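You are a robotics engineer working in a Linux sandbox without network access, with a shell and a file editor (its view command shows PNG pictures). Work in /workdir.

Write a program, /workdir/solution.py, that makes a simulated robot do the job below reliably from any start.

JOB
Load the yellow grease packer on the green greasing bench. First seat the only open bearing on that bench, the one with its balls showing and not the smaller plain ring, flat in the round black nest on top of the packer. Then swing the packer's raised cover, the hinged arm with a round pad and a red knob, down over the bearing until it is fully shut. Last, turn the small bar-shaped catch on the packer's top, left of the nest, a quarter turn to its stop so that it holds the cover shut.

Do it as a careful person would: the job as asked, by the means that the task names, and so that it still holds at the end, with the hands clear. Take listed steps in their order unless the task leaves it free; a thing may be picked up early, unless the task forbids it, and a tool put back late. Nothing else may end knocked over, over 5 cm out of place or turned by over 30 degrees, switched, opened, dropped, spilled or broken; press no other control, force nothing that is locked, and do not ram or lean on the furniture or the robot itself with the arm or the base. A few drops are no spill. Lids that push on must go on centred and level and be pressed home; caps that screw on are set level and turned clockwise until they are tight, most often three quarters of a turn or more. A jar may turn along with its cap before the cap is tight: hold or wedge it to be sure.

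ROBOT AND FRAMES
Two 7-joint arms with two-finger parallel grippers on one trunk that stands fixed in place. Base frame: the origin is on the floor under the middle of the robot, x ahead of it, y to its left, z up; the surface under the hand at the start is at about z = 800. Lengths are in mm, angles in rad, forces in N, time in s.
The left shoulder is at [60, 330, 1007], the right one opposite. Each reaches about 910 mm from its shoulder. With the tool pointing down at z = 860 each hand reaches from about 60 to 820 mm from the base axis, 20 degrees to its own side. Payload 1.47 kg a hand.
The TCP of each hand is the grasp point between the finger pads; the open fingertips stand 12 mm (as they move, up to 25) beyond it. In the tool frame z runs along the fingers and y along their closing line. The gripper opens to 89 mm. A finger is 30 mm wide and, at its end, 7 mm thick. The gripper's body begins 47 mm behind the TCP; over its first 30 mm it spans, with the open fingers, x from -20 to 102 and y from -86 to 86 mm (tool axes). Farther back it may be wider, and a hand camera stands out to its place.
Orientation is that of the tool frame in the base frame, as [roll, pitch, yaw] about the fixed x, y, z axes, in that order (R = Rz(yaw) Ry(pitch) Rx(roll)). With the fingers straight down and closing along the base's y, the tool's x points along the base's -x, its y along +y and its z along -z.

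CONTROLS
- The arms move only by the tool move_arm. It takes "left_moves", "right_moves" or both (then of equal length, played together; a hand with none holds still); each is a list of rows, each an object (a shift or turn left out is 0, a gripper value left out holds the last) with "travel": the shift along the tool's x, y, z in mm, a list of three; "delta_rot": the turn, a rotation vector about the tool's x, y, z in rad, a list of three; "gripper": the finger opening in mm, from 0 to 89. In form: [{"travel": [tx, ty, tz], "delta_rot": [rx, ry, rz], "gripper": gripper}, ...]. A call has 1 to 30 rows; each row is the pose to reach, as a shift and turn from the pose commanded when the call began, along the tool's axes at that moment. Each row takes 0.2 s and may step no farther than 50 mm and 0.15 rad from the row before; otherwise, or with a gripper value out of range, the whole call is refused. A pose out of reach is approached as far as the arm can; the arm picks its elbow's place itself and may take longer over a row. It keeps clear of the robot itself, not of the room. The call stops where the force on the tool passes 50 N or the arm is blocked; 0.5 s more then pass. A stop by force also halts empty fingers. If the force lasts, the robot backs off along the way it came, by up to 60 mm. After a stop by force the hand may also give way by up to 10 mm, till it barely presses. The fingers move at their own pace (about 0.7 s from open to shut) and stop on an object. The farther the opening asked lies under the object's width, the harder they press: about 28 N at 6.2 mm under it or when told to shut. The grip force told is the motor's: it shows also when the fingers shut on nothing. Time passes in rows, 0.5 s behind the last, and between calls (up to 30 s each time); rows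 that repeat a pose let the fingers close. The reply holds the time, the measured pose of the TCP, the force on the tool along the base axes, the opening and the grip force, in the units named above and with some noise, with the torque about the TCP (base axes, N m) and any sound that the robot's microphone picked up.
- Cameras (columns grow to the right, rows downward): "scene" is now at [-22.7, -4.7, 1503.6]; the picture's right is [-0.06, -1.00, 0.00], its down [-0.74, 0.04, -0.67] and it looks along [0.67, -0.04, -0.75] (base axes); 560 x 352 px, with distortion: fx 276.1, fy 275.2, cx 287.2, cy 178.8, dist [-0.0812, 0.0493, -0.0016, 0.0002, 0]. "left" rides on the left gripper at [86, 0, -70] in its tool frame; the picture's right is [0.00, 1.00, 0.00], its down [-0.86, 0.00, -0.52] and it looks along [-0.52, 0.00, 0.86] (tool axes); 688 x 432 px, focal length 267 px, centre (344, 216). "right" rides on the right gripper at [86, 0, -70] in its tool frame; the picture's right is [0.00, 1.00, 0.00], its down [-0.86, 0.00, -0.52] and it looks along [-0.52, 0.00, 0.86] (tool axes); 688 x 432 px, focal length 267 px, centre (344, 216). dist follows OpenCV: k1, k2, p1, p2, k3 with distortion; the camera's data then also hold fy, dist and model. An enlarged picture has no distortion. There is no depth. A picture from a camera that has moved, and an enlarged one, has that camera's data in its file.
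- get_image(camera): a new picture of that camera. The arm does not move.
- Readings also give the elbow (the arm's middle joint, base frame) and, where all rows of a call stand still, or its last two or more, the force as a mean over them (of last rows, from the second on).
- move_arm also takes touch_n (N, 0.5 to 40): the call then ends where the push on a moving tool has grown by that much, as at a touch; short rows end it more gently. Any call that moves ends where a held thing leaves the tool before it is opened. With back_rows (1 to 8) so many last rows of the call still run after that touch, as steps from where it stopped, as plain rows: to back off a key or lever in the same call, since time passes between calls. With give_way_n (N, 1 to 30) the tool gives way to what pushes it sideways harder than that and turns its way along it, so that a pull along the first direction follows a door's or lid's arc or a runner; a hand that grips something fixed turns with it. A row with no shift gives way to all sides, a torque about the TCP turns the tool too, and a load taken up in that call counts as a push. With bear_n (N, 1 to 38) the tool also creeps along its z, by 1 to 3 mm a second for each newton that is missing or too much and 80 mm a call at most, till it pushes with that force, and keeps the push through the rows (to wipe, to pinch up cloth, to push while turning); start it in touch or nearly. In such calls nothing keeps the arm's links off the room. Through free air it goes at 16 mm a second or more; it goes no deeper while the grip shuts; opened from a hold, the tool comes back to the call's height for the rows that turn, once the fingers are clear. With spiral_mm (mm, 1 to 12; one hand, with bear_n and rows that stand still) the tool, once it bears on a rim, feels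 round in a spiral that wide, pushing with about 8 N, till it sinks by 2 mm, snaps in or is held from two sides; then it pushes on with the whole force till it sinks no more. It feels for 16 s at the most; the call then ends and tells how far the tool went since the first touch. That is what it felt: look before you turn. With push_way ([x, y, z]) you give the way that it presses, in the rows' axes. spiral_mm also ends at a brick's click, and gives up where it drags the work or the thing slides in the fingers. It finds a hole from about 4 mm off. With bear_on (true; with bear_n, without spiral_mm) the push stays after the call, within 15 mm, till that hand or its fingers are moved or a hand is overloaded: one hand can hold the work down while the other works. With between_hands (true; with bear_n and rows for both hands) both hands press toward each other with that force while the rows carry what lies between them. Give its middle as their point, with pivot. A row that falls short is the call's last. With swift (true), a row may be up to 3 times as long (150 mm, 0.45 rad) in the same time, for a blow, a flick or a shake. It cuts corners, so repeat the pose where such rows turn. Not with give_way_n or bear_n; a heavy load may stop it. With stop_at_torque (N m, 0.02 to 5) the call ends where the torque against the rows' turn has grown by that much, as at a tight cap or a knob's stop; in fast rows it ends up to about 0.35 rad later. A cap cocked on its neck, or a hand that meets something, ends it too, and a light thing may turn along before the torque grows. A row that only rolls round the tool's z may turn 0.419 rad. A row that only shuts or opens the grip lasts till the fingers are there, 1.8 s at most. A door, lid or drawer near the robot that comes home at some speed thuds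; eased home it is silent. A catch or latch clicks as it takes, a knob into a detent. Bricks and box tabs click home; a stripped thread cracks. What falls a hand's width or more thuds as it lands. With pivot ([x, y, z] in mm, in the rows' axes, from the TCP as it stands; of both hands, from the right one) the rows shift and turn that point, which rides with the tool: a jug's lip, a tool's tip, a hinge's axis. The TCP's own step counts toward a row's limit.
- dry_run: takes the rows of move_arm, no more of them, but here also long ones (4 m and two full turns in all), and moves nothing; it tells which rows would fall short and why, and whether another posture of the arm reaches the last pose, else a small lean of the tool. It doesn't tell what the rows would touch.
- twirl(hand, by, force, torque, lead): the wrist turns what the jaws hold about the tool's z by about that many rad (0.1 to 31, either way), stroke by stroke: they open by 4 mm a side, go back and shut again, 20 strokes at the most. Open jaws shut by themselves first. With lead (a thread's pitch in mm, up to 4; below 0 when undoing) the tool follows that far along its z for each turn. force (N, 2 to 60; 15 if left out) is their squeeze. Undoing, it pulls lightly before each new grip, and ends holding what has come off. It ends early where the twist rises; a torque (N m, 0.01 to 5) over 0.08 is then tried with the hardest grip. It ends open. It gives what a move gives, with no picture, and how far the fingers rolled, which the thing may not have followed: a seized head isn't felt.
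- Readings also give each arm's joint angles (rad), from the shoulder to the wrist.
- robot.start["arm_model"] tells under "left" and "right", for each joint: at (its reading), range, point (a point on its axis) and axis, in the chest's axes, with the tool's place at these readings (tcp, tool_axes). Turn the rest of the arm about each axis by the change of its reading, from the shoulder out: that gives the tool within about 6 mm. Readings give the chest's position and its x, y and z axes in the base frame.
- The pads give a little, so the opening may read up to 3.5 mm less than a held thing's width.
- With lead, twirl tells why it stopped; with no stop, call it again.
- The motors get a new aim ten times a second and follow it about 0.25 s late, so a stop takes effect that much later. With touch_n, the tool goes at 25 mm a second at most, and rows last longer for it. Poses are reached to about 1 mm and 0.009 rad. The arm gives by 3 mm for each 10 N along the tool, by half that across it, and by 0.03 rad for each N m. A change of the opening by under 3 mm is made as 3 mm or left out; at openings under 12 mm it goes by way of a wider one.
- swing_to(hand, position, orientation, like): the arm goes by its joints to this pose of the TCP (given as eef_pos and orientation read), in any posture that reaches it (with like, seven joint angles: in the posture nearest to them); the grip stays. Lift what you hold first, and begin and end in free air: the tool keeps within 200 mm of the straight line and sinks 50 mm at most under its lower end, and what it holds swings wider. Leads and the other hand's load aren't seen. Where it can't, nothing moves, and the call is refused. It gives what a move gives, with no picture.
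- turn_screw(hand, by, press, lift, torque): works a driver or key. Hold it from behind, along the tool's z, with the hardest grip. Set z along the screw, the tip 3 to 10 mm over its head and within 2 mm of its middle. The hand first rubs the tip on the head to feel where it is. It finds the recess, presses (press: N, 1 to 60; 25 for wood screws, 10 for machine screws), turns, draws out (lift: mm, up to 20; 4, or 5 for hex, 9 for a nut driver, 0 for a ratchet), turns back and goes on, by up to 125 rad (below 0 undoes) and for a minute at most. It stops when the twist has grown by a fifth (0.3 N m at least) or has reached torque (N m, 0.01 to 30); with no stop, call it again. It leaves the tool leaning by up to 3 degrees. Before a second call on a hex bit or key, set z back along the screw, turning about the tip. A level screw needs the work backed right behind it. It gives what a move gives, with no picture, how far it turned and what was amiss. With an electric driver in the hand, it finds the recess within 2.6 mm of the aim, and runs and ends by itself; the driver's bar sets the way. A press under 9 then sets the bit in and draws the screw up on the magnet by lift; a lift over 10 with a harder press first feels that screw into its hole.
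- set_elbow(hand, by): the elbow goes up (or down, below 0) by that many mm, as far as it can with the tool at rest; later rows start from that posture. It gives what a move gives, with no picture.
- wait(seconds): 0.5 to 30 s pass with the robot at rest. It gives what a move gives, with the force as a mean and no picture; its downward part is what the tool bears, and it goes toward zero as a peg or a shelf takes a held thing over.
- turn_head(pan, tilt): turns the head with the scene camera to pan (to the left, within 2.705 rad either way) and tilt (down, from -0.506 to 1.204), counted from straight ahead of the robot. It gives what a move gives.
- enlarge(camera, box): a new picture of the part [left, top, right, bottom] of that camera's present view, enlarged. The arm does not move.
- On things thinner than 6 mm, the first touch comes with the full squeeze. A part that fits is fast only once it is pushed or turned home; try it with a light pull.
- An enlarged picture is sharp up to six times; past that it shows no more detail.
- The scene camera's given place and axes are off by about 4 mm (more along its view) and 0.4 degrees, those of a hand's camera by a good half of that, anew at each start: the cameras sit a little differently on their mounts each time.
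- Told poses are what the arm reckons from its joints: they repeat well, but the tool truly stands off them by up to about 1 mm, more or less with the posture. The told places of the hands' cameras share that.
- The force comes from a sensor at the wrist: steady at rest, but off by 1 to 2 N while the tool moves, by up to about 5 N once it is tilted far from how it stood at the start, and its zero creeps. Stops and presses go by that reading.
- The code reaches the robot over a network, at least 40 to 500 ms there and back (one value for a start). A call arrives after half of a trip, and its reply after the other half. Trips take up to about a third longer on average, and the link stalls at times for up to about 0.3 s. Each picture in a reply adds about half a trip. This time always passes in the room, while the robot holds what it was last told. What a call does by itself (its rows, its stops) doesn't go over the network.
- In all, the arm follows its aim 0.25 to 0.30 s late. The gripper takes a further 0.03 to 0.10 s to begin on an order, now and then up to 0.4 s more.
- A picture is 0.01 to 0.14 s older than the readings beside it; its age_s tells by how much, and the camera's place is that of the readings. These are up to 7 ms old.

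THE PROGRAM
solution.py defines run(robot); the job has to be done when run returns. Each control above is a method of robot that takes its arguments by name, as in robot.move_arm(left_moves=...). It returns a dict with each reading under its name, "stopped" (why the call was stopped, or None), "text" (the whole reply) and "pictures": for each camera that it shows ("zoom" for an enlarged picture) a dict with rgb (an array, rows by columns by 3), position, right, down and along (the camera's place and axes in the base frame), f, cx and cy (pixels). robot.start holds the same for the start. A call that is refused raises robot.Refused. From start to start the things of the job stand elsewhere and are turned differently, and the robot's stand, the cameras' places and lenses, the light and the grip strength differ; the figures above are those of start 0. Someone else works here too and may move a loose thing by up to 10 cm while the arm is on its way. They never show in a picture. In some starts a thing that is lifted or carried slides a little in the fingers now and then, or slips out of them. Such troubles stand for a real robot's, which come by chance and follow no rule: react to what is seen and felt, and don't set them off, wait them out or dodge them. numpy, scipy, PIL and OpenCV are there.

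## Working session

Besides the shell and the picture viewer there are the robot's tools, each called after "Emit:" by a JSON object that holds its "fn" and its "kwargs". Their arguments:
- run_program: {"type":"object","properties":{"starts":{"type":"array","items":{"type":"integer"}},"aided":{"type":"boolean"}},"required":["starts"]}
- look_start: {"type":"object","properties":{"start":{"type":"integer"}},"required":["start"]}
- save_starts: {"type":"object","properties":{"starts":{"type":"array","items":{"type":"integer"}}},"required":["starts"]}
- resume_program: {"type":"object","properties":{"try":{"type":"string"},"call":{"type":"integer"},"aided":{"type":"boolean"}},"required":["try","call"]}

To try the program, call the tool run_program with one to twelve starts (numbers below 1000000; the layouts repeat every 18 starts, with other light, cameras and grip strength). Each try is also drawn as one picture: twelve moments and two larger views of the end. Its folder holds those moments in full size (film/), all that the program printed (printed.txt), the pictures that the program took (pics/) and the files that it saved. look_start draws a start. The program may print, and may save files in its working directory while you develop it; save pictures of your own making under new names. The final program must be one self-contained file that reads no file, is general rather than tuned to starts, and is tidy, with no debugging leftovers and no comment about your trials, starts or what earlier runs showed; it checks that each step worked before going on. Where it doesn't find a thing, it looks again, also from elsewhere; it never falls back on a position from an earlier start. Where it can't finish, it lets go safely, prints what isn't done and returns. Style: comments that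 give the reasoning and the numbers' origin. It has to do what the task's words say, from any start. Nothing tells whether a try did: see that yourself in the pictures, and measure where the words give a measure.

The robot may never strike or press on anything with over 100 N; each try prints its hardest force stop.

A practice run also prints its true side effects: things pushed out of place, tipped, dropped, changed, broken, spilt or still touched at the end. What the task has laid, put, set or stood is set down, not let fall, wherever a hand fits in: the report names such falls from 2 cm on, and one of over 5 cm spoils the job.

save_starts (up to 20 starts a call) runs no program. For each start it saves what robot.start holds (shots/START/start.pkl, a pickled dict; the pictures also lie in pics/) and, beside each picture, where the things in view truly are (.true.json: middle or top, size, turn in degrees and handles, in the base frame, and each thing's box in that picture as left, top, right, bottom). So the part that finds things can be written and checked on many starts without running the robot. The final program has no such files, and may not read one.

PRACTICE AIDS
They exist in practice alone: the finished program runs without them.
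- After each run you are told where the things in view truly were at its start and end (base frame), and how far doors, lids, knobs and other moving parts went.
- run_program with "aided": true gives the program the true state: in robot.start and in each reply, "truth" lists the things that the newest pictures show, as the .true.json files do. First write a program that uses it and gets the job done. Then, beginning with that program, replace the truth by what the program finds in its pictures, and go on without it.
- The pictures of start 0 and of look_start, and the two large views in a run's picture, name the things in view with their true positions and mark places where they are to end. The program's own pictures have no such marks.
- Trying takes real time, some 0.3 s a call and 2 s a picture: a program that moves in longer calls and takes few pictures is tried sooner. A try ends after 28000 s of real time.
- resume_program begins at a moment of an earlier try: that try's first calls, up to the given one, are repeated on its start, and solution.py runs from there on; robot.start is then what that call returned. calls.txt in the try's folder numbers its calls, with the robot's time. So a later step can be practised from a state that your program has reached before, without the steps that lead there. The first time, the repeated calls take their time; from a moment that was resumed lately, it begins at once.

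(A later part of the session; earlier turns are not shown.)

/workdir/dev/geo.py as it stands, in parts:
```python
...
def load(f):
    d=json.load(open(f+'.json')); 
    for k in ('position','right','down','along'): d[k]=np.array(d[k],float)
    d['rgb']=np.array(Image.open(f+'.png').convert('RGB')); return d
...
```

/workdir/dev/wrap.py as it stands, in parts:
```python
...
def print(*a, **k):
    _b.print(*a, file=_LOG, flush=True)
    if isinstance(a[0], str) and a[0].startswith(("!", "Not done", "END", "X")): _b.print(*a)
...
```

```bash
cd /workdir && sed -n 330,900p dev/src.py
```

```text
    def place(self, *local):
        return self.origin + self.axes @ local

    def local(self, points):
        return (points - self.origin) @ self.axes

    def on_cover(self, part, angle):
        return self.place(*(HINGE + turn((0, 1, 0), angle) @ (-part[0], 0, part[1])))

    def note_ring(self, camera, centre):
        x, y, _ = self.local(centre)
        self.boxes[f"ring, {camera}"] = (x - RING_R, x + RING_R, y - RING_R, y + RING_R, 0, BEARING_H)

    def is_free(self, points):
        local = self.local(points)[..., None, :]
        boxes = np.array(list(FIXTURES.values()))
        return ~((local > boxes[:, ::2]) & (local < boxes[:, 1::2])).all(-1).any(-1)

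    def clearance(self, balls, ignore=()):
        boxes = np.array([box for name, box in self.boxes.items() if not name.startswith(ignore)], float)
        p = self.local(balls[:, :3])[:, None]
        return (np.linalg.norm(p - np.clip(p, boxes[:, ::2], boxes[:, 1::2]), axis=2) - balls[:, 3:]).min()


class Hand:
    def __init__(self, robot, side):
        self.robot, self.side, self.sign = robot, side, 1 if side == "left" else -1
        model, chest = robot.start["arm_model"][side], np.array(robot.start["chest position"])
        self.rest, self.limits = np.array(model["at"]), np.array(model["range"])
        self.joint_points = np.array(model["point"]) + chest
        self.joint_axes = np.array([unit(np.array(axis, float)) for axis in model["axis"]])
        self.rest_tcp, self.rest_axes = np.array(model["tcp"]) + chest, np.array(model["tool_axes"]).T
        self.home = Pose(vec(270, self.sign * 420, 1180), self.sign * 0.9, 0.0)
        self.load = None
        self.note(robot.start, 0.0)
        self.mount = Picture(robot.start["pictures"][side])
        self.mount.eye, self.mount.axes = self.to_tool(self.mount.eye), self.mount.axes @ self.axes

    def note(self, reply, yaw):
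        self.axes = Rotation.from_euler("xyz", reply[f"{self.side}_orientation"]).as_matrix()
        closing = np.arctan2(-self.axes[0, 1], self.axes[1, 1])
        yaw += (closing - yaw + np.pi) % (2 * np.pi) - np.pi
        lean = np.arctan2(-self.axes[2, 0], -self.axes[2, 2])
        self.pose = Pose(np.array(reply[f"{self.side}_eef_pos"], float), yaw, lean)
        self.joints = np.array(reply[f"{self.side}_joint angles"], float)
        self.swing_limit = max(0.6, abs(self.forward(self.joints)[3][3, 2]) + 0.25)
        self.opening = reply[f"{self.side}_gripper_width"]
        self.force = np.array(reply.get(f"{self.side}_mean force", reply[f"{self.side}_contact_force"]), float)
        self.twist = reply[f"{self.side}_ft_torque"][2]

    def to_tool(self, point):
        return (point - self.pose.p) @ self.axes

    def to_base(self, point):
        return self.pose.p + self.axes @ point

    def picture(self, point=None, half=0):
        if point is None:
            return Picture(self.robot.get_image(camera=self.side)["pictures"][self.side])
        box = self.mount.box(self.to_tool(point), half)
        return Picture(self.robot.enlarge(camera=self.side, box=box)["pictures"]["zoom"])

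    def shape(self, opening):
        balls = hand_balls(opening)
        return balls if self.load is None else np.vstack([balls, bearing_balls(self.load)])

    def forward(self, joints):
        rot, shift, points, spins = np.eye(3), np.zeros(3), [], []
        for point, axis, angle in zip(self.joint_points, self.joint_axes, joints - self.rest):
            points.append(rot @ point + shift)
            spins.append(rot @ axis)
            own = turn(axis, angle)
            shift, rot = shift + rot @ (point - own @ point), rot @ own
        return rot @ self.rest_tcp + shift, rot @ self.rest_axes, np.array(points), np.array(spins)

    def solve(self, joints, pose):
        goal, free = pose.axes, np.ones(7)
        for _ in range(15):
            tcp, axes, points, spins = self.forward(joints)
            error = np.r_[(pose.p - tcp) / 300, np.cross(axes.T, goal.T).sum(0) / 2]
            if np.abs(error).max() < 3e-3:
                easy = np.linalg.norm(points[4] - points[0]) < 638 and abs(spins[3, 2]) < self.swing_limit
                return joints if easy and joints[5] > 0.25 else None
            jacobian = np.vstack([np.cross(spins, tcp - points).T / 300, spins.T]) * free
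            wanted = joints + jacobian.T @ np.linalg.solve(jacobian @ jacobian.T + 1e-3 * np.eye(6), error)
            joints = wanted.clip(self.limits[:, 0] + 0.04, self.limits[:, 1] - 0.04)
            free *= joints == wanted
        return None

    def arm_balls(self, joints):
        _, _, points, spins = self.forward(joints)
        wrist, flange = points[4], points[6]
        fore = spins[4] * np.sign(spins[4] @ (points[3] - wrist))
        crown = flange + (wrist - flange) @ spins[6] * spins[6]
        balls = [(*(wrist + d * fore), 58) for d in range(0, 350, 50)]
        balls += [(*(wrist + d * fore + s * spins[5]), 50) for d in (0, 55, 110) for s in (-50, 50)]
        return np.array(balls + [(*crown, 56), (*((crown + wrist) / 2), 56)])

    def room(self, packer, start, stops, shape, ignore):
        (pose, joints), least = start, WIDE
        for stop in stops:
            for row in between(pose, stop, 20):
                joints = self.solve(joints, row)
                if joints is None:
                    return 0.0, None
                least = min(least, packer.clearance(np.vstack([row.carry(shape), self.arm_balls(joints)]), ignore))
                if least <= 0:
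                    return 0.0, None
            pose = stop
        return least, (pose, joints)

    def play(self, poses, grip=None, **options):
        for first in range(0, len(poses), 24):
            batch = poses[first:first + 24]
            rows = [{"travel": self.to_tool(pose.p).tolist(),
                     "delta_rot": Rotation.from_matrix(self.axes.T @ pose.axes).as_rotvec().tolist()}
                    for pose in batch]
            if grip is not None:
                rows[0]["gripper"] = float(grip)
            reply = self.robot.move_arm(**{f"{self.side}_moves": rows}, **options)
            self.note(reply, (self.pose.yaw + batch[-1].yaw) / 2)
            if self.load is not None and (self.opening < HOLD + 4 or "left the" in (reply["stopped"] or "")):
                self.load = None
                raise Mishap("the bearing slipped out of the fingers")
            if reply["stopped"]:
                return True
            if np.linalg.norm(self.pose.p - batch[-1].p) > 10:
                raise Mishap(f"the {self.side} arm fell short of its goal")
        return False

    def feel(self, goal, force, step):
        return self.play(between(self.pose, goal, step), touch_n=force)

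    def move(self, *stops, grip=None):
        poses, last = [], self.pose
        for stop in stops:
            if poses:
                poses.append(last)
            poses += between(last, stop, 35 if self.load is None else 25)
            last = stop
        if self.play(poses, grip):
            raise Mishap(f"the {self.side} arm was stopped on its way")

    def grip(self, opening):
        rows = [{"gripper": float(opening)}] * 3
        self.note(self.robot.move_arm(**{f"{self.side}_moves": rows}), self.pose.yaw)

    def is_home(self):
        return np.linalg.norm(self.pose.p - self.home.p) < 20

    def look_at_load(self):
        expected = Face(self.to_base(self.load.centre), self.axes @ self.load.normal)
        face = find_bearing(self.picture(expected.centre, 48), expected)
        if face is not None:
            self.load = Face(self.to_tool(face.centre), face.normal @ self.axes)
        return face

    def underside(self):
        centre, normal = self.load
        return centre - BEARING_H * normal, np.arctan2(-normal[0], -normal[2])

    def let_go(self):
        self.load = None
        self.grip(OPEN)


# ---------------------------------------------------------------- The job

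class Job:
    def __init__(self, robot):
        self.robot = robot
        self.left, self.right = self.hands = Hand(robot, "left"), Hand(robot, "right")
        self.packer = self.seater = self.nest = None
        self.catch_turned = 0.0

    def route(self, hand, stops, opening, ignore=()):
        packer, shape = self.packer, hand.shape(opening)

        def side_step(pose):
            x, y, z = packer.local(pose.p)
            return [pose.shifted(packer.axes @ (-10, -25, 0))] if np.hypot(x, y) < 20 and z < 170 else []

        def in_aisle(pose):
            return pose.shifted(min(0, AISLE_X - packer.local(pose.p)[0]) * packer.axes[:, 0])

        leaving, entering = side_step(hand.pose), side_step(stops[0])
        ends = [[hand.pose, *leaving][-1], [*entering, stops[0]][0]]
        high = [pose.at_height(max(pose.p[2], min(end.p[2] for end in ends) + 75)) for pose in ends]
        wanted = WIDE if hand.load is None else AMPLE
        enough = 0.8 * min(wanted, *(packer.clearance(pose.carry(shape), ignore) for pose in (hand.pose, stops[0])))
        best, best_way, arrival = 0.0, None, None
        for middle in ([], [*map(in_aisle, ends)], high, [high[0], *map(in_aisle, high), high[1]]):
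            way = [*leaving, *middle, *entering]
            room, end = hand.room(packer, (hand.pose, hand.joints), [*way, stops[0]], shape, ignore)
            if room > best + 1:
                best, best_way, arrival = room, way, end
            if best > max(enough, TIGHT):
                break
        if arrival is not None:
            best = min(best, hand.room(packer, arrival, stops[1:], shape, ignore)[0])
        return best, best_way

    def can(self, hand, stops, opening, ignore=()):
        return self.route(hand, stops, opening, ignore)[0] > TIGHT

    def travel(self, hand, goal, opening=None, ignore=()):
        for other in self.hands:
            if other is not hand and goal is not hand.home:
                self.park(other)
        _, way = self.route(hand, [goal], hand.opening if opening is None else opening, ignore)
        if way is None:
            raise Mishap(f"the {hand.side} arm has no clear way")
        hand.move(*way, goal, grip=opening)

    def park(self, hand):
        if self.packer is not None and not hand.is_home():
            self.travel(hand, hand.home)

    def head_view(self, pan):
        self.robot.turn_head(pan=pan, tilt=0.87 + 0.16 * abs(pan))
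        return Picture(self.robot.get_image(camera="scene")["pictures"]["scene"])

    def find_packer(self):
        for hand in self.hands:
            hand.move(hand.home)
        for pan in (0.0, 0.5, -0.5):
            picture = self.head_view(pan)
            nest = spot_nest(picture, (600, 0), 400, 550, 3.0)
            if nest is not None:
                heading = plate_heading(picture, nest, 0.0, 0.7)
                self.packer = Packer(nest, plate_heading(picture, nest, heading, 0.05))
                return
        raise Mishap("the packer is not to be seen")

    def over_nest(self, height, x=0, y=0):
        return Pose(self.packer.place(x, y, height), self.packer.yaw + SEAT_YAW, 0.0)

    def measure_nest(self, bearing):
        packer = self.packer
        able = [hand for hand in self.hands if self.can(hand, [self.over_nest(135)], OPEN)]
        if not able:
            raise Mishap("neither hand reaches the nest")
        hand = min(able, key=lambda hand: np.linalg.norm(hand.joint_points[0] - bearing.centre))
        self.travel(hand, self.over_nest(195, -50, -25), OPEN)
        picture = hand.picture()
        nest = spot_nest(picture, packer.origin, 110, 110, 1.5)
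        if nest is not None:
            rim, share = fit_circles(picture, Face(nest, UP), [(NEST_R, 0)], (7, 3, 1.5), into_yellow, level=True)
        if nest is None or share < 0.4:
            raise Mishap("the hand's camera doesn't show the nest")
        packer.stand(rim.centre, plate_heading(picture, rim.centre, packer.yaw, 0.04))
        self.travel(hand, self.over_nest(135))
        rim, share = fit_circles(hand.picture(rim.centre, 55), rim, [(NEST_R, 0)], (4, 2, 1.2), into_yellow, level=True)
        if share < 0.4:
            raise Mishap("the nest's rim is not clear in the picture")
        packer.stand(rim.centre, packer.yaw)
        self.seater, self.nest = hand, rim.centre

    def find_ring(self, camera, picture, points, bearing):
        inner, outer = ring_scores(picture, points)
        apart = np.linalg.norm((points - bearing.centre)[..., :2], axis=2) > BEARING_R + RING_R - 8
        score, place = peak((inner - np.abs(outer) / 2) * (apart & self.packer.is_free(points)), points)
        if score > 0.3 and place[2] < BENCH + 30:
            self.packer.note_ring(camera, place)

    def views(self):
        for pan, place in ((0.0, (-50, -25)), (0.5, (-220, 200)), (-0.5, (-220, -200))):
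            for hand in self.hands:
                self.park(hand)
            yield "scene", self.head_view(pan)
            pose = self.over_nest(195, *place)
            for hand in self.by_preference():
                if self.can(hand, [pose], OPEN):
                    self.travel(hand, pose, OPEN)
                    yield hand.side, hand.picture()
                    break

    def by_preference(self):
        return sorted(self.hands, key=lambda hand: hand is not self.seater)

    def locate(self, camera, picture, grids):
        spots = []
        for points in grids:
            score = np.minimum(*ring_scores(picture, points)) * self.packer.is_free(points)
            for _ in range(3):
                spots.append(peak(score, points))
                score[np.linalg.norm(points - spots[-1][1], axis=2) < BEARING_R] = -1
        for _, place in sorted(spots, key=lambda spot: -spot[0])[:4]:
            zoom = self.robot.enlarge(camera=camera, box=picture.box(place, 55))["pictures"]["zoom"]
            bearing = find_bearing(Picture(zoom), Face(place, UP))
            if bearing is not None:
                self.find_ring(camera, picture, grids[0], bearing)
                return bearing
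        return None

    def sightings(self):
        for hand in self.hands:
            self.packer.boxes.pop(f"ring, {hand.side}", None)
        bench = grid(self.packer.place(-100, 0, BEARING_H), 340, 650, 2.5)
        top = grid(self.packer.place(20, 0, NEST_RIM + 8), 140, 140, 2.5)
        for camera, picture in self.views():
            bearing = self.locate(camera, picture, (bench, top))
            if bearing is not None:
                sight = bearing.centre - picture.eye
                centre, normal = settled(bearing, 22)
                yield Face(picture.eye + sight * (centre - picture.eye)[2] / sight[2], normal)

    def grasps(self, bearing):
        for hand, lean, angle in product(self.hands, (0.0, 0.2, 0.4, 0.6), np.arange(-0.9, 2.41, 0.15)):
            yaw = hand.sign * angle
            kind = "seat" if hand is self.seater and lean == 0 else "relay"
            pose = holding((15 * lean, 0, 21.5), bearing.centre - 8.5 * UP, self.packer.yaw + yaw, lean)
            cost = 25 * (kind == "relay") + 5 * (hand is not self.seater) + 10 * lean + 3 * abs(yaw - SEAT_YAW)
            cost += 100 * abs(bearing.normal @ pose.axes[:, 1])
            yield cost, Plan(kind, hand, OPEN, [pose.backed(90), pose.backed(30), pose])

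    def slides(self, bearing):
        x, _, z = self.packer.local(bearing.centre)
        for end in (-150, -130, -110, -90, -70):
            path = [bearing.centre, self.packer.place(max(x - 15, end), LANE_Y, z), self.packer.place(end, LANE_Y, z)]
            swept = [bearing_balls(Face(p, UP)) for p in np.linspace(*path[1:], 12)]
            if end > x - 30 or self.packer.clearance(np.vstack(swept)) < TIGHT:
                continue
            for hand, lean, yaw in product(self.hands, (0.4, 0.5), np.arange(-0.3, 1.0, 0.05)):
                poses = [holding((10, 0, 25), p - 4.5 * UP, self.packer.yaw + yaw, lean) for p in path]
                yield 60 + end / 10, Plan("slide", hand, 0, [poses[0].backed(90), poses[0].backed(30), *poses])

    def plan(self, bearing):
        ignore, ranked = beneath(bearing), []
        for cost, plan in (*self.grasps(bearing), *self.slides(bearing)):
            shape = hand_balls(plan.opening)
            room = self.packer.clearance(np.vstack([pose.carry(shape) for pose in plan.stops]), ignore)
            if room > TIGHT:
                ranked.append((cost - 2 * min(room, AMPLE), plan))
        ranked.sort(key=lambda option: option[0])
        return next((plan for _, plan in ranked if self.can(plan.hand, plan.stops, plan.opening, ignore)), None)

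    def advance(self, bearing, plan):
        hand, (far, near, *work), ignore = plan.hand, plan.stops, beneath(bearing)
        self.travel(hand, far, plan.opening, ignore)
        seen = self.locate(hand.side, hand.picture(), [grid(bearing.centre, 165, 165, 1.5)])
        if seen is None:
            raise Mishap("the bearing is no longer where it was")
        seen = settled(seen, 9)
        shift = seen.centre - bearing.centre
        shape = hand.shape(hand.opening)
        if np.linalg.norm(shift) > 15 or self.packer.clearance(work[0].shifted(shift).carry(shape), ignore) < TIGHT:
            return seen
        hand.move(near.shifted(shift))
        close = find_bearing(hand.picture(seen.centre, 55), seen) or seen
        if self.is_seated(close):
            return close
        bias = (self.nest[2] - BENCH - NEST_RIM) * UP * (hand is self.seater)
        close = settled(close._replace(centre=close.centre - bias), 7)
        goal = work[0].shifted(close.centre - bearing.centre)
        moved = np.linalg.norm((close.centre - seen.centre)[:2]) > 6
        if moved or (hand.feel(goal, 5, 5) and hand.pose.p[2] > goal.p[2] + 3):
            hand.move(far)
            return close
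        if plan.kind == "slide":
            return self.slide(hand, close, [pose.at_height(hand.pose.p[2]) for pose in work[1:]])
        self.pick_up(hand, close)
        return self.seat(hand) if plan.kind == "seat" else self.set_down(hand)

    def slide(self, hand, bearing, stops):
        start = hand.pose.p
        for stop in stops:
            if hand.feel(stop, 10, 5):
                break
        way = hand.pose.p - start
        hand.move(hand.pose.shifted(25 * UP), hand.pose.shifted(25 * UP).backed(60))
        return Face(bearing.centre + way * (1 - 9 / max(np.linalg.norm(way), 9)), UP)

    def pick_up(self, hand, bearing):
        hand.grip(HOLD)
        if not 2 * BEARING_R - 7 < hand.opening < 2 * BEARING_R + 4:
            raise Mishap("the fingers missed the bearing")
        hand.load = Face(hand.to_tool(bearing.centre) * (1, 0, 1), bearing.normal @ hand.axes)
        hand.move(hand.pose.backed(32))

    def set_down(self, hand):
        hand.look_at_load()
        foot, level = hand.underside()
        spots = [self.packer.place(x, y, 0) for x, y in product((-230, -310), (0, 90, -90, 180))]
        turns = (self.packer.yaw + SEAT_YAW, level), (hand.pose.yaw, level), (hand.pose.yaw, hand.pose.lean)
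        for spot, (yaw, lean) in product(spots, turns):
            down = holding(foot, spot, yaw, lean)
            free = self.packer.clearance(np.array([(*spot, BEARING_R + 40)])) > 0
            if free and self.can(hand, [down.shifted(28 * UP), down], OPEN):
                self.travel(hand, down.shifted(28 * UP))
                break
        hand.feel(hand.pose.shifted((BENCH - 10 - hand.to_base(foot)[2]) * UP), 3, 3)
        bearing = Face(hand.to_base(hand.load.centre), UP)
        hand.let_go()
        hand.move(hand.pose.backed(90))
        return settled(bearing, 15)

    def is_seated(self, face, proud=2.5):
        offset = face.centre - self.nest - (NEST_FLOOR + BEARING_H - NEST_RIM) * UP
        return np.hypot(*offset[:2]) < 4 and offset[2] < proud and slope(face) < 0.06

    def seat(self, hand):
        packer, yaw = self.packer, self.packer.yaw + SEAT_YAW
        aside = turn(UP, yaw)[:, 1]
        foot, _ = hand.underside()
        if hand.to_base(foot)[2] < BENCH + 50:
            self.travel(hand, holding(foot, packer.place(-120, -35, 30), yaw, 0.0))
            hand.move(holding(foot, packer.place(-120, -35, NEST_RIM + 18), yaw, 0.0))
        self.travel(hand, holding(foot, self.nest + 18 * UP, yaw, 0.0))
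        for offset in (0.0, 1.1, -1.1, 2.2, -2.2):
            seen = hand.look_at_load()
            foot, level = hand.underside()
            if not seen or abs(level) > 0.13 or abs(foot[0]) > 10 or foot[2] < tip_length(hand.opening) + 3:
                break
            self.tilt_in(hand, self.nest + offset * aside, yaw)
            seen = hand.look_at_load()
            if seen and self.is_seated(seen, proud=5):
                hand.let_go()
                hand.move(self.over_nest(135))
                seen = find_bearing(hand.picture(self.nest, 60), seen)
                if seen is None:
                    raise Mishap("the bearing is not to be seen in the nest")
                return seen
            hand.move(hand.pose.shifted(12 * UP), Pose(hand.pose.p + 20 * UP, yaw, 0.0))
        return self.set_down(hand)

    def tilt_in(self, hand, target, yaw):
        ahead = turn(UP, yaw)[:, 0]
        foot, level = hand.underside()
        tipped = level + 0.16
        for _ in range(2):
            hand.move(holding(foot, target + 3 * ahead + 8 * UP, yaw, tipped))
        hand.feel(holding(foot, target + 3 * ahead + 1.8 * UP, yaw, tipped), 2.5, 1.5)
        hand.feel(hand.pose.shifted(-6 * ahead), 3, 0.5)
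        edge = foot + BEARING_R * unit(np.cross(hand.load.normal, (0, 1, 0))) + 2 * hand.load.normal
        at = hand.to_base(edge) - 0.6 * ahead
        hand.play([holding(edge, at, yaw, lean) for lean in np.linspace(tipped, level, 9)[1:]], touch_n=8)
        hand.feel(hand.pose.shifted(-9 * UP), 7, 1.5)

    def load_bearing(self):
        for bearing in self.sightings():
            if self.seater is None:
                self.measure_nest(bearing)
            for _ in range(8):
                plan = self.plan(bearing)
                if plan is None:
                    break
                bearing = self.advance(bearing, plan)
                if self.is_seated(bearing):
                    return
            else:
                raise Mishap("the bearing would not go into the nest")
        raise Mishap("the open bearing is not to be seen where a hand can get at it")

    def swing_cover(self):
        packer, ignore = self.packer, ("cover", "nest", "body")
        angles = np.r_[np.linspace(RAISED, 0.13, 24), np.linspace(0.12, -0.07, 24)]
        for top, hand in product((0.6, 0.7, 0.8, 0.9), self.by_preference()):
            arc = [holding((0, 0, 19), packer.on_cover(ARM_END, angle), packer.yaw, 0.2 + (top - 0.2) * angle / RAISED)
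                   for angle in angles]
            if self.can(hand, [arc[0].backed(70), *arc], 32, ignore):
                break
        else:
            raise Mishap("neither hand reaches the cover")
        self.travel(hand, arc[0].backed(70), 45)
        if hand.feel(arc[0], 5, 5):
            raise Mishap("the fingers ran into the cover")
        hand.grip(45)
        free = hand.force
        hand.grip(19)
        if not 20 < hand.opening < 28:
            raise Mishap("the fingers missed the cover")
        aside = packer.axes[:, 1]
        shift = (hand.pose.p - arc[0].p + GIVE * (hand.force - free)) @ aside * aside
        arc = [pose.shifted(shift) for pose in arc]
        packer.boxes["cover, shut"] = SHUT_COVER
        if not hand.play(arc[:24]):
            hand.play([pose.shifted(hand.pose.p - arc[23].p) for pose in arc[24:]], touch_n=7)
        hand.grip(32)
        hand.move(hand.pose.backed(110))

    def check_cover(self):
        packer = self.packer
        knob = Pose(packer.on_cover(KNOB_END, 0) + tip_length(0) * UP, packer.yaw, 0.0)
        hand = min(self.hands, key=lambda hand: np.linalg.norm(hand.pose.p - knob.p))
        self.travel(hand, knob.backed(30), 0)
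        shut = is_red(hand.picture(), packer.on_cover(KNOB, 0))
        shut = shut and hand.feel(knob.backed(-14), 4, 3) and hand.pose.p[2] < knob.p[2] + 2
        hand.move(knob.backed(45))
        if not shut:
            raise Mishap("the cover is not fully shut")
        del packer.boxes["cover"]

    def shut_cover(self):
        try:
            self.swing_cover()
        except Mishap:
            self.recover()
        self.check_cover()

    def turn_catch(self):
        for hand, yaw in ((self.left, 0.0), (self.right, -np.pi), (self.right, 0.0), (self.left, np.pi)):
            zero = self.packer.yaw + yaw
            start = Pose(self.packer.place(*CATCH), zero + self.catch_turned, 0.0)
            if self.can(hand, [start.backed(45), start, start._replace(yaw=zero + 1.75)], 30, ("catch", "cover")):
                break
        else:
            raise Mishap("neither hand reaches the catch")
        self.travel(hand, start.backed(45), 30)
        if hand.feel(start, 5, 5):
            raise Mishap("the fingers landed on the catch")
        hand.grip(30)
        force, twist = hand.force, hand.twist
        hand.grip(3)
        if not 6 < hand.opening < 12:
            raise Mishap("the fingers missed the catch")
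        stopped = False
        for angle in (0.4, 0.8, 1.2, 1.5, 1.6, 1.64, 1.68):
            if angle > self.catch_turned and not stopped:
                axis = hand.pose.p + GIVE * (hand.force - force) * (1, 1, 0)
                poses = [Pose(axis, yaw, 0.0) for yaw in np.linspace(hand.pose.yaw, zero + angle, 6)[1:]]
                stopped = hand.play(poses, stop_at_torque=0.3) or twist - hand.twist > 0.3
                self.catch_turned = min(hand.pose.yaw - zero, np.pi / 2)
        if not stopped or self.catch_turned < np.pi / 2 - 0.03:
            raise Mishap("the catch did not come to its stop")
        hand.grip(26)
        hand.move(hand.pose.backed(60))

    def recover(self):
        for hand in self.hands:
            with suppress(Mishap):
                if hand.load is not None:
                    hand.move(hand.pose.backed(15))
                    self.set_down(hand)
            with suppress(Mishap):
                if hand.load is None and not hand.is_home():
                    if hand.opening > 4:
                        hand.grip(min(hand.opening + 18, OPEN))
                    hand.move(hand.pose.backed(60))

    def attempt(self, step, tries):
        for left in reversed(range(tries)):
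            try:
                return step()
            except Mishap:
                self.recover()
                if not left:
                    raise


def run(robot):
    job = Job(robot)
    steps = [("finding the packer", job.find_packer, 2), ("seating the bearing", job.load_bearing, 6),
             ("shutting the cover", job.shut_cover, 3), ("turning the catch", job.turn_catch, 3)]
    try:
        while steps:
            job.attempt(*steps[0][1:])
            steps.pop(0)
    except (Mishap, robot.Refused) as why:
        print(f"Not done: {', '.join(step[0] for step in steps)} ({why}).")
    for hand in job.hands:
        with suppress(Mishap, robot.Refused):
            job.park(hand)
```

```bash
cd /workdir && cat dev/wrap.py dev/ed.py dev/sum.py; ls dev runs
```

```text
# ---- development logging
import time as _time
np.set_printoptions(suppress=True, precision=1, linewidth=220)
_S = {"truth": {}, "t": 0}
import builtins as _b
_LOG = open("log.txt", "w")
def print(*a, **k):
    _b.print(*a, file=_LOG, flush=True)
    if isinstance(a[0], str) and a[0].startswith(("!", "Not done", "END", "X")): _b.print(*a)
class _Robot:
    def __init__(self, r): self._r = r; self.start = r.start; self.Refused = r.Refused; self._n = 0; self._eat(r.start)
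    def _eat(self, rep):
        _S["t"] = rep.get("t", _S["t"])
        for t in rep.get("truth") or []:
            if t["name"] == "open bearing" and t["centre"][1] < -850: continue
            _S["truth"][t["name"]] = t
    def __getattr__(self, name):
        f = getattr(self._r, name)
        def g(**k):
            rep = f(**k); self._n += 1; _S["n"] = self._n; self._eat(rep); _S["rep"] = rep
            if name == "move_arm" and not _S.get("quiet"):
                s = "left" if "left_moves" in k else "right"
                o = {a: b for a, b in k.items() if "moves" not in a}
                ex = {a: b for a, b in rep.items() if "heard" in a or "reach" in a}
                print(f"   #{self._n} t{rep['t']:.1f} {s[0]} n{len(k[s+'_moves'])}", np.array(rep[s+"_eef_pos"]), np.array(rep[s+"_orientation"][1:]).round(2).tolist(), "F", np.array(rep[s+"_contact_force"]), "w", rep[s+"_gripper_width"], "j3,7", rep[s+"_joint angles"][2], rep[s+"_joint angles"][6], o or "", (rep["stopped"] or "")[:130], ex or "")
            return rep
        return g
def _tb():
    t = _S["truth"].get("open bearing")
    return (np.array(t["centre"]), t["tilt"]) if t else (None, None)
_fb = find_bearing
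_fc = fit_circles
def fit_circles(*a, **k):
    r = _fc(*a, **k); _S.setdefault("shares", []).append(round(float(r[1]), 2)); return r
def find_bearing(picture, around):
    _S["shares"] = []
    f = _fb(picture, around); c, tilt = _tb()
    _S.setdefault('set', []).append((picture, around, c, tilt)); import pickle; pickle.dump([(dict(vars(p), rgb=p.rgb.astype(np.uint8)), tuple(a), c, t) for p, a, c, t in _S['set']], open('looks.pkl', 'wb'))
    if _S.get("quiet"): return f
    if f is None: print(f"V #{_S['n']} bearing NONE around", around.centre, _S["shares"], "truth", c, tilt)
    else: print(f"V #{_S['n']} bearing", f.centre, "n", f.normal[:2].round(3).tolist(), _S["shares"], "d%.0f" % np.linalg.norm(picture.eye - f.centre), "err", None if c is None else f.centre - 8 * f.normal - c, "tilt", tilt)
    return f
def _trace(name):
    f = getattr(Job, name)
    def g(self, *a, **k):
        t0 = _time.process_time(); _S["shares"] = []
        if name not in ("plan", "find_ring"): print(f"> {name} #{_S.get('n')} t{_S['t']:.0f}")
        try: r = f(self, *a, **k)
        except Mishap as e:
            print(f"! {name}: {e}"); raise
        if name == "plan" and r is None: print("! no plan", self.packer.local(a[0].centre))
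        elif name == "plan": print(f"P {r.kind} {r.hand.side} yaw {r.stops[2].yaw:.2f} lean {r.stops[2].lean:.2f}", self.packer.local(r.stops[2].p), f"cpu {_time.process_time()-t0:.1f}")
        if name == "find_ring": print("R ring", {n[6:]: (round(b[0] + RING_R), round(b[2] + RING_R)) for n, b in self.packer.boxes.items() if n.startswith("ring")})
        if name in ("find_packer", "measure_nest"):
            t = _S["truth"].get("grease packer nest")
            n = self.nest if name == "measure_nest" else self.packer.origin + 76 * UP
            print("N", name, n, f"yaw {np.degrees(self.packer.yaw):.2f}", _S["shares"], "err", None if t is None else n - t["top"] - 8 * UP)
        return r
    setattr(Job, name, g)
for _n in "find_packer measure_nest load_bearing plan find_ring advance slide pick_up set_down seat tilt_in recover swing_cover check_cover turn_catch".split(): _trace(_n)
_run = run
def run(robot):
    _run(_Robot(robot)); print("END t", _S["t"])
class Ed:
    def __init__(s,f): s.f=f; s.s=open(f).read()
    def rep(s,a,b,n=1):
        assert s.s.count(a)==n,(a,s.s.count(a)); s.s=s.s.replace(a,b)
    def cut(s,a,b,new):
        i=s.s.index(a); j=s.s.index(b,i) if b else len(s.s); s.s=s.s[:i]+new+s.s[j:]
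    def save(s): open(s.f,'w').write(s.s)
import sys,glob,re
for d in sorted(glob.glob(f'/workdir/runs/{sys.argv[1]}_start*'),key=lambda d:int(d.split('start')[1])):
    L=open(d+'/log.txt').read().split('\n')
    steps=[]
    for l in L:
        if l.startswith('P '): steps.append('['+' '.join(l.split()[1:7]).replace('yaw ','').replace('lean ','')+']')
        elif l.startswith('> ') and l.split()[1] in('load_bearing','tilt_in','set_down','slide','swing_cover','turn_catch','recover'): steps.append(l.split()[1][:6])
        elif l.startswith('!'): steps.append('<'+l[2:]+'>')
        elif 'NONE' in l: steps.append('none')
        elif 'heard' in l: steps.append(re.search(r"'heard': '([^']*)'",l).group(1).upper())
        elif l.startswith(('END','Not')): steps.append(l)
    print(d.split('/')[-1],' '.join(steps))
dev:
base.py
ed.py
exp_blind.py
exp_catch.py
exp_cover.py
exp_move.py
exp_seat.py
exp_tilt.py
exp_x.py
geo.py
layouts.py
model.py
mont.py
motion.py
offline.py
resume.py
src.py
src_v1.py
src_v2.py
sum.py
t_fit.py
t_head.py
tilt.py
vision.py
wrap.py

runs:
002_start0
003_start7
004_start0
005_start0
006_start0
007_start0
008_start8
009_start8
010_start0
011_start0
012_start0
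013_start0
013_start15
013_start7
014_start0
014_start11
014_start3
014_start8
015_start15
016_start15
017_start15
018_start1
018_start15
019_start15
020_start0
020_start16
020_start2
020_start5
020_start6
020_start7
021_start3
021_start4
021_start5
021_start6
021_start8
021_start9
022_start10
022_start11
022_start12
022_start13
022_start14
022_start17
023_start5
024_start19
024_start22
024_start23
024_start24
024_start25
024_start26
024_start31
024_start35
025_start36
025_start41
025_start43
025_start46
026_start54
026_start55
026_start56
026_start57
026_start58
026_start59
026_start60
026_start61
026_start62
026_start63
026_start64
026_start65
027_start115
027_start61
027_start79
027_start97
028_start80
028_start81
028_start82
028_start83
028_start85
029_start83
030_start83
031_start54
032_start58
```

```bash
cd /workdir && cat dev/exp_tilt.py; cat dev/tilt.py; for r in 029 030 031 032; do echo == $r; grep -h '^X' runs/${r}_start*/log.txt | head -60; done
```

```text
def tilt2(hand, target, yaw, tip, low, off, pre):
    ahead = turn(UP, yaw)[:, 0]
    foot, level = hand.underside()
    tipped = level + tip
    for _ in range(2):
        hand.move(holding(foot, target + off * ahead + 9 * UP, yaw, tipped))
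    t1 = hand.feel(holding(foot, target + off * ahead + low * UP, yaw, tipped), 2.5, 1.5)
    z = hand.to_base(foot) - target
    t2 = hand.feel(hand.pose.shifted(-(off + 3) * ahead), 3, 0.5)
    z2 = hand.to_base(foot) - target
    edge = foot + BEARING_R * unit(np.cross(hand.load.normal, (0, 1, 0))) + 2 * hand.load.normal
    at = hand.to_base(edge) - pre * ahead
    t3 = hand.play([holding(edge, at, yaw, lean) for lean in np.linspace(tipped, level, 9)[1:]], touch_n=8)
    F = hand.force
    hand.feel(hand.pose.shifted(-9 * UP), 7, 1.5)
    return "".join("-T"[bool(t)] for t in (t1, t2, t3)), z, z2, F
def run(robot):
    _S["quiet"] = False
    job = _resume(robot, NO, NEST, YAW, SIDE); h = job.seater
    h.load = Face(vec(0, 0, 10), vec(0, 0, -1)); yaw = YAW + SEAT_YAW; aside = turn(UP, yaw)[:, 1]
    res = {}
    try:
        for e in ERRS:
            for v in VARS:
                h.look_at_load(); foot, level = h.underside()
                if abs(level) > 0.13:
                    job.set_down(h); b = next(job.sightings()); p = job.plan(b); job.seat = lambda hand: None; job.advance(b, p)
                    job.travel(h, holding(h.underside()[0], job.nest + 18 * UP, yaw, 0.0)); h.look_at_load(); foot, level = h.underside()
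                r = tilt2(h, job.nest + e * aside, yaw, *v)
                s = h.look_at_load(); ok = bool(s and job.is_seated(s, proud=5))
                print("T", v, e, ok, *r, "level %.2f" % level, None if s is None else s.centre - job.nest)
                res.setdefault(v, []).append("+" if ok else "-")
                if ok:
                    h.let_go(); h.move(holding((0, 0, 21.5), job.nest - 0.5 * UP, yaw, 0.0)); h.grip(HOLD)
                    h.load = Face(vec(0, 0, 13), vec(0, 0, -1))
                with suppress(Mishap): h.move(h.pose.shifted(12 * UP), Pose(h.pose.p + 20 * UP, yaw, 0.0))
    except Mishap as why: print("X", why)
    for v in res: print("X", v, "".join(res[v]))
import sys,glob,re
for d in sum((sorted(glob.glob(f'/workdir/runs/{a}_start*'),key=lambda d:int(d.split('start')[1])) for a in sys.argv[1:]),[]):
    L=open(d+'/log.txt').read().split('\n')
    n=[l for l in L if l.startswith('N measure')]
    num=lambda s:[float(x) for x in re.findall(r'-?\d+\.?\d*',s)]
    for i,l in enumerate(L):
        if l.startswith('> tilt_in'):
            ne=num(n[-1].split('err')[1]) if 'None' not in n[-1] else [0,0,0]
            v=L[i-1]; ve=num(v.split('err')[1].split('tilt')[0]) if 'None' not in v else [0,0,0]
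            rows=L[i+1:i+7]; P=[num(re.search(r'\[(.*?)\]',r).group(1)) for r in rows if r.startswith('   #')]
            if len(P)<6: print(d.split('/')[-1],'cut'); continue
            st=''.join('T' if 'stopped' in r else '-' for r in rows[2:])
            F=[num(re.search(r'F \[(.*?)\]',r).group(1)) for r in rows]
            a=L[i+7]
            print(d.split('/')[-1][:13].ljust(13),'rel err',[round(x-y,1) for x,y in zip(ve,ne)],st,'slid %.1f'%(P[2][0]-P[3][0]),'down %.1f'%(P[4][2]-P[5][2]),'F',F[3],F[4],'->',re.search(r'n \[.*?\]',a).group(0) if 'NONE' not in a else 'none',a.split('tilt')[-1])
== 029
X the right arm fell short of its goal
X (0.16, 1.8, 3, 0.6) ++
X (0.16, -1.0, 3, 0.6) +
X (0.24, 1.5, 3, 0.6) +
X (0.24, -1.0, 3, 0.6) +
== 030
X the right arm fell short of its goal
X (0.16, 1.8, 3, 0.6) ++++-
X (0.16, -1.0, 3, 0.6) ++++-
X (0.24, 1.5, 3, 0.6) +++-
X (0.24, -1.0, 3, 0.6) +-+-
== 031
== 032
X (0.16, 1.8, 3, 0.6) ++-++-++-
X (0.16, 0.6, 3, 0.6) +++++-++-
X (0.13, 0.4, 3, 0.6) ++-++++++
```

View /workdir/start0/pics/000_scene.png

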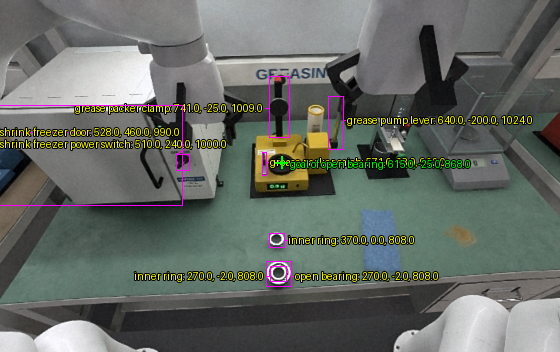

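```bash
cd /workdir && cp dev/src.py dev/src_v3.py && cat > dev/final.py <<'EOF'
"""Loads the grease packer: seats the open bearing in the nest, swings the cover shut and turns the catch.

The head camera finds the packer and the bearing; the hands' cameras measure them from close by. Everything that is
fixed to the bench is known relative to the packer, so each way is checked for reach and clearance before it is gone.
A step that fails its check raises Mishap: the hands then let go and back off, and the step begins anew with a look.
Lengths are in mm, angles in rad, forces in N.
"""
from collections import namedtuple
from contextlib import suppress
from itertools import product

import cv2
import numpy as np
from scipy.optimize import least_squares
from scipy.spatial.transform import Rotation

UP = np.array([0.0, 0.0, 1.0])
BENCH = 800.0  # height of the bench's top, from the robot's description

# The bearing is a standard 6206, 30 x 62 x 16. From above it shows the flat faces of its two rings. Each of their four
# edges is given as (radius, chamfer); the chamfer's sign tells whether it falls away inward (-) or outward (+).
BEARING_R, BEARING_H = 31.0, 16.0
BEARING_EDGES = ((15.6, -0.6), (19.8, 0.6), (26.6, -0.6), (30.4, 0.6))
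RING_R = 21.0  # the plain ring, which is to stay where it lies

# Dimensions of the workplace in the packer's frame: the origin is on the bench under the nest's middle, x points to
# the cover's hinge and y to the left. Where this frame stands before the robot is found with the cameras.
NEST_R, NEST_FLOOR, NEST_RIM = 43.0, 68.0, 76.0  # outer radius and heights; the pocket is 63 mm wide
HINGE = np.array([113.0, 0.0, 98.0])
RAISED = np.radians(95)  # the open cover rests just past upright
KNOB, KNOB_END, ARM_END = (183, 28), (183, 46), (178, 2)  # on the cover: (out from the hinge, above the arm's axis)
CATCH = (-35.0, 53.0, 152.0)  # its axis, and the TCP's height at which the fingers hold the top 17 mm of its wing
FIXTURES = {  # boxes as x from, x to, y from, y to, z from, z to
    "plate": (-86, 186, -176, 106, 0, 5),
    "body": (-64, 161, -84, 81, 0, 60),
    "nest": (-43, 43, -43, 43, 0, 76),
    "catch post": (-42, -28, 46, 60, 60, 110),
    "catch bar": (-83, -24, 46, 60, 110, 118),
    "catch wing": (-52, -18, 48, 58, 118, 144),
    "cover": (105, 182, -32, 32, 60, 296),
    "pipe": (45, 85, -90, -38, 0, 125),
    "pump": (10, 95, -160, -88, 0, 142),
    "cartridge": (105, 170, -158, -92, 0, 175),
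    "lever": (-15, 65, -192, -158, 0, 345),
    "freezer": (-90, 280, 223, 680, 0, 365),
    "freezer front foot": (-32, -5, 193, 225, 0, 30),
    "freezer back foot": (200, 230, 193, 225, 0, 30),
    "freezer switch": (-120, -88, 243, 287, 178, 222),
    "freezer handle": (-143, -88, 333, 357, 115, 268),
    "dispenser": (-20, 130, -450, -300, 0, 290),
    "balance": (-110, 280, -800, -500, 0, 340),
}
SHUT_COVER = (-83, 125, -32, 32, 60, 144)
LANE_Y = 150.0  # middle of the lane between the packer's plate and the freezer's feet
AISLE_X = -270.0  # here the hand, which juts out 112 mm from its axis, passes in front of all the fixtures

OPEN = 76.0  # leaves 7 mm on each side of the bearing
HOLD = 50.0  # well over 6.2 mm under the bearing's width, which gives the full squeeze
SEAT_YAW = -0.22  # over the nest, this turn takes the left finger away from the catch
WIDE, AMPLE, TIGHT = 35.0, 15.0, 5.0  # clearances: wished for an empty hand, for a loaded one, and the least allowed
GIVE = 0.15  # mm by which the arm gives for each newton across the tool, from the robot's description

Face = namedtuple("Face", "centre normal")  # of the bearing's top
Plan = namedtuple("Plan", "kind hand opening stops")  # stops: a far look, a near look, then the work's own poses


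class Mishap(Exception):
    """A step did not pass its check."""


def vec(*values):
    return np.array(values, float)


def unit(v):
    return v / np.linalg.norm(v)


def turn(axis, angle):
    """The matrix of a rotation about a unit axis."""
    x, y, z = axis
    k = np.array([[0, -z, y], [z, 0, -x], [-y, x, 0]])
    return np.eye(3) + np.sin(angle) * k + (1 - np.cos(angle)) * k @ k


def slope(face):
    return np.hypot(*face.normal[:2])


def settled(face, doubt):
    """A bearing seen about level, and within doubt of the bench, lies flat on it. That is surer than a camera's depth."""
    if face.centre[2] < BENCH + BEARING_H + doubt and slope(face) < 0.12:
        return Face(vec(*face.centre[:2], BENCH + BEARING_H), UP)
    return face


def beneath(face):
    """The fixtures that the bearing may lie on. The fingers have to come close to these, and do so by touch."""
    return ("plate",) if face.centre[2] < BENCH + 40 else ("plate", "body", "nest")


# ---------------------------------------------------------------- Seeing
# Pictures are sampled at points in space, so all sizes below are true millimetres from any distance and angle. Only
# ratios of colours and directions of edges are judged, since brightness and colour cast differ between cameras.

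class Picture:
    """A picture with its camera: a pinhole with OpenCV's lens distortion."""

    def __init__(self, data):
        self.rgb = np.asarray(data["rgb"], np.float32)
        self.eye = np.array(data["position"], float)
        self.axes = np.array([data["right"], data["down"], data["along"]], float)
        self.focal = vec(data["f"], data.get("fy", data["f"]))
        self.middle = vec(data["cx"], data["cy"])
        self.dist = data.get("dist", (0, 0, 0, 0, 0))

    def pixel(self, points):
        seen = (points - self.eye) @ self.axes.T
        x, y = np.moveaxis(seen[..., :2] / np.maximum(seen[..., 2:], 1.0), -1, 0).clip(-3, 3)
        k1, k2, p1, p2, k3 = self.dist
        r2 = x * x + y * y
        gain = 1 + r2 * (k1 + r2 * (k2 + r2 * k3))
        bent = np.stack([x * gain + 2 * p1 * x * y + p2 * (r2 + 2 * x * x),
                         y * gain + 2 * p2 * x * y + p1 * (r2 + 2 * y * y)], -1)
        return self.middle + self.focal * bent

    def scale(self, point):
        """Pixels for each mm at that point."""
        return self.focal[0] / max((point - self.eye) @ self.axes[2], 50)

    def box(self, point, half):
        """The part to enlarge to see half mm round a point; at least a sixth, as no more detail is to be had."""
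        size = vec(*self.rgb.shape[1::-1])
        reach = size / 2 * np.clip(2 * half * self.scale(point) / size[1], 1 / 6, 0.9)
        middle = np.clip(self.pixel(point), reach, size - reach)
        return np.r_[middle - reach, middle + reach].round().astype(int).tolist()

    def colours(self, points, blur=0.0):
        """The colours at these points, blurred by so many mm; NaN outside the picture."""
        sigma = blur * self.scale(points.reshape(-1, 3).mean(0))
        rgb = cv2.GaussianBlur(self.rgb, (0, 0), sigma) if sigma > 0.4 else self.rgb
        at = (self.pixel(points) - 0.5).astype(np.float32).reshape(-1, points.shape[-2], 2)
        found = cv2.remap(rgb, at, None, cv2.INTER_LINEAR, borderValue=(np.nan,) * 3)
        return found.reshape(points.shape)


def basis(normal):
    first = unit(np.cross((0, 1, 0), normal))
    return first, np.cross(normal, first)


def grid(centre, half_x, half_y, pitch, normal=UP):
    """Evenly spaced points on a plane."""
    first, second = basis(normal)
    a, b = (np.arange(-(half // pitch), half // pitch + 1) * pitch for half in (half_x, half_y))
    return centre + a[:, None, None] * first + b[None, :, None] * second


def band(low, high, pitch):
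    """A kernel that averages between two radii, and the bearing of each of its cells from the middle."""
    a = np.arange(-(high // pitch) - 1, high // pitch + 2) * pitch
    place = a[:, None] + 1j * a[None, :]
    weight = np.clip(np.minimum(np.abs(place) - low, high - np.abs(place)) / pitch + 0.5, 0, 1)
    return (weight / weight.sum()).astype(np.float32), np.angle(place).astype(np.float32)


def summed(image, kernel):
    return cv2.filter2D(image.astype(np.float32), -1, kernel, borderType=cv2.BORDER_CONSTANT)


def peak(score, points):
    at = np.unravel_index(np.argmax(score), score.shape)
    return score[at], points[at]


def ring_scores(picture, points):
    """How well edges run round each point at the radii of the bearing's inner and of its outer ring (1: all do).

    The bearing scores on both. The plain ring is as large as the inner one alone, which tells the two apart.
    """
    pitch = np.linalg.norm(points[0, 1] - points[0, 0])
    view = np.sqrt(picture.colours(points, 0.4 * pitch))  # the root evens out the contrast in light and shade
    across, along = np.gradient(view, axis=(0, 1))
    strength = (across ** 2 + along ** 2).sum(2) + 0.15  # the constant keeps grain from counting as edges
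    # With the edges' angles doubled it doesn't matter whether the steel shows brighter or darker than the bench.
    cosine = np.nan_to_num((across ** 2 - along ** 2).sum(2) / strength)
    sine = np.nan_to_num(2 * (across * along).sum(2) / strength)
    scores = []
    for (low, _), (high, _) in (BEARING_EDGES[:2], BEARING_EDGES[2:]):
        weight, angle = band(low - 1.5 * pitch, high + 1.5 * pitch, pitch)
        scores.append(summed(cosine, weight * np.cos(2 * angle)) + summed(sine, weight * np.sin(2 * angle)))
    return scores


def any_edge(colours):
    return np.linalg.norm(np.gradient(np.sqrt(colours), axis=-2), axis=-1)


def yellowness(colours):
    """About 0 for black, grey and green, and over 0.25 for the packer's paint, even in shade."""
    red, green, blue = np.moveaxis(colours, -1, 0)
    return (np.minimum(red, 1.3 * green) - blue) / (red + blue + 30)


def into_yellow(colours):
    return np.gradient(yellowness(colours), axis=-1)


def fit_circles(picture, face, edges, reaches, strength, level=False):
    """Fits concentric circles of known radii to the picture; their apparent size and shape give depth and tilt.

    In each round the strongest edge is sought on 90 spokes, within that round's reach of where each circle is thought
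    to be. Returns the fitted face and the share of all spokes whose edge agrees with it.
    """
    angles = np.linspace(0, 2 * np.pi, 90, endpoint=False)
    radii, chamfers = np.array(edges, float).T[..., None]
    blur = max(0.25, 0.6 / picture.scale(face.centre))
    for reach in reaches:
        first, second = basis(face.normal)
        outward = np.outer(np.cos(angles), first) + np.outer(np.sin(angles), second)
        # A chamfer that faces the camera shows wide, so its edge is expected farther out and is trusted less.
        sight = picture.eye - face.centre - radii[..., None] * outward
        facing = np.sign(chamfers) * (sight * outward).sum(2) / np.maximum(sight @ face.normal, 1)
        spread = chamfers * np.clip(1 + facing, 0, 3) / 2
        steps = np.linspace(-reach, reach, 41)
        points = face.centre + ((radii + spread)[..., None] + steps)[..., None] * outward[:, None]
        edge = np.nan_to_num(strength(picture.colours(points, blur)))
        best, height = edge.argmax(2), edge.max(2)
        found = np.nonzero((best > 0) & (best < 40) & (height > 0.25 * np.median(height)))
        if len(found[0]) < best.size / 3:
            return face, 0.0
        rays = points[(*found, best[found])] - picture.eye
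        wanted, doubt = (radii + spread)[found], 0.25 + np.abs(spread[found])

        def moved(change):
            tilt = 0 if level else (change[3] * first + change[4] * second) / BEARING_R
            return Face(face.centre + change[:3], unit(face.normal + tilt))

        def misses(change):
            centre, normal = moved(change)
            hits = picture.eye + rays * ((centre - picture.eye) @ normal / (rays @ normal))[:, None]
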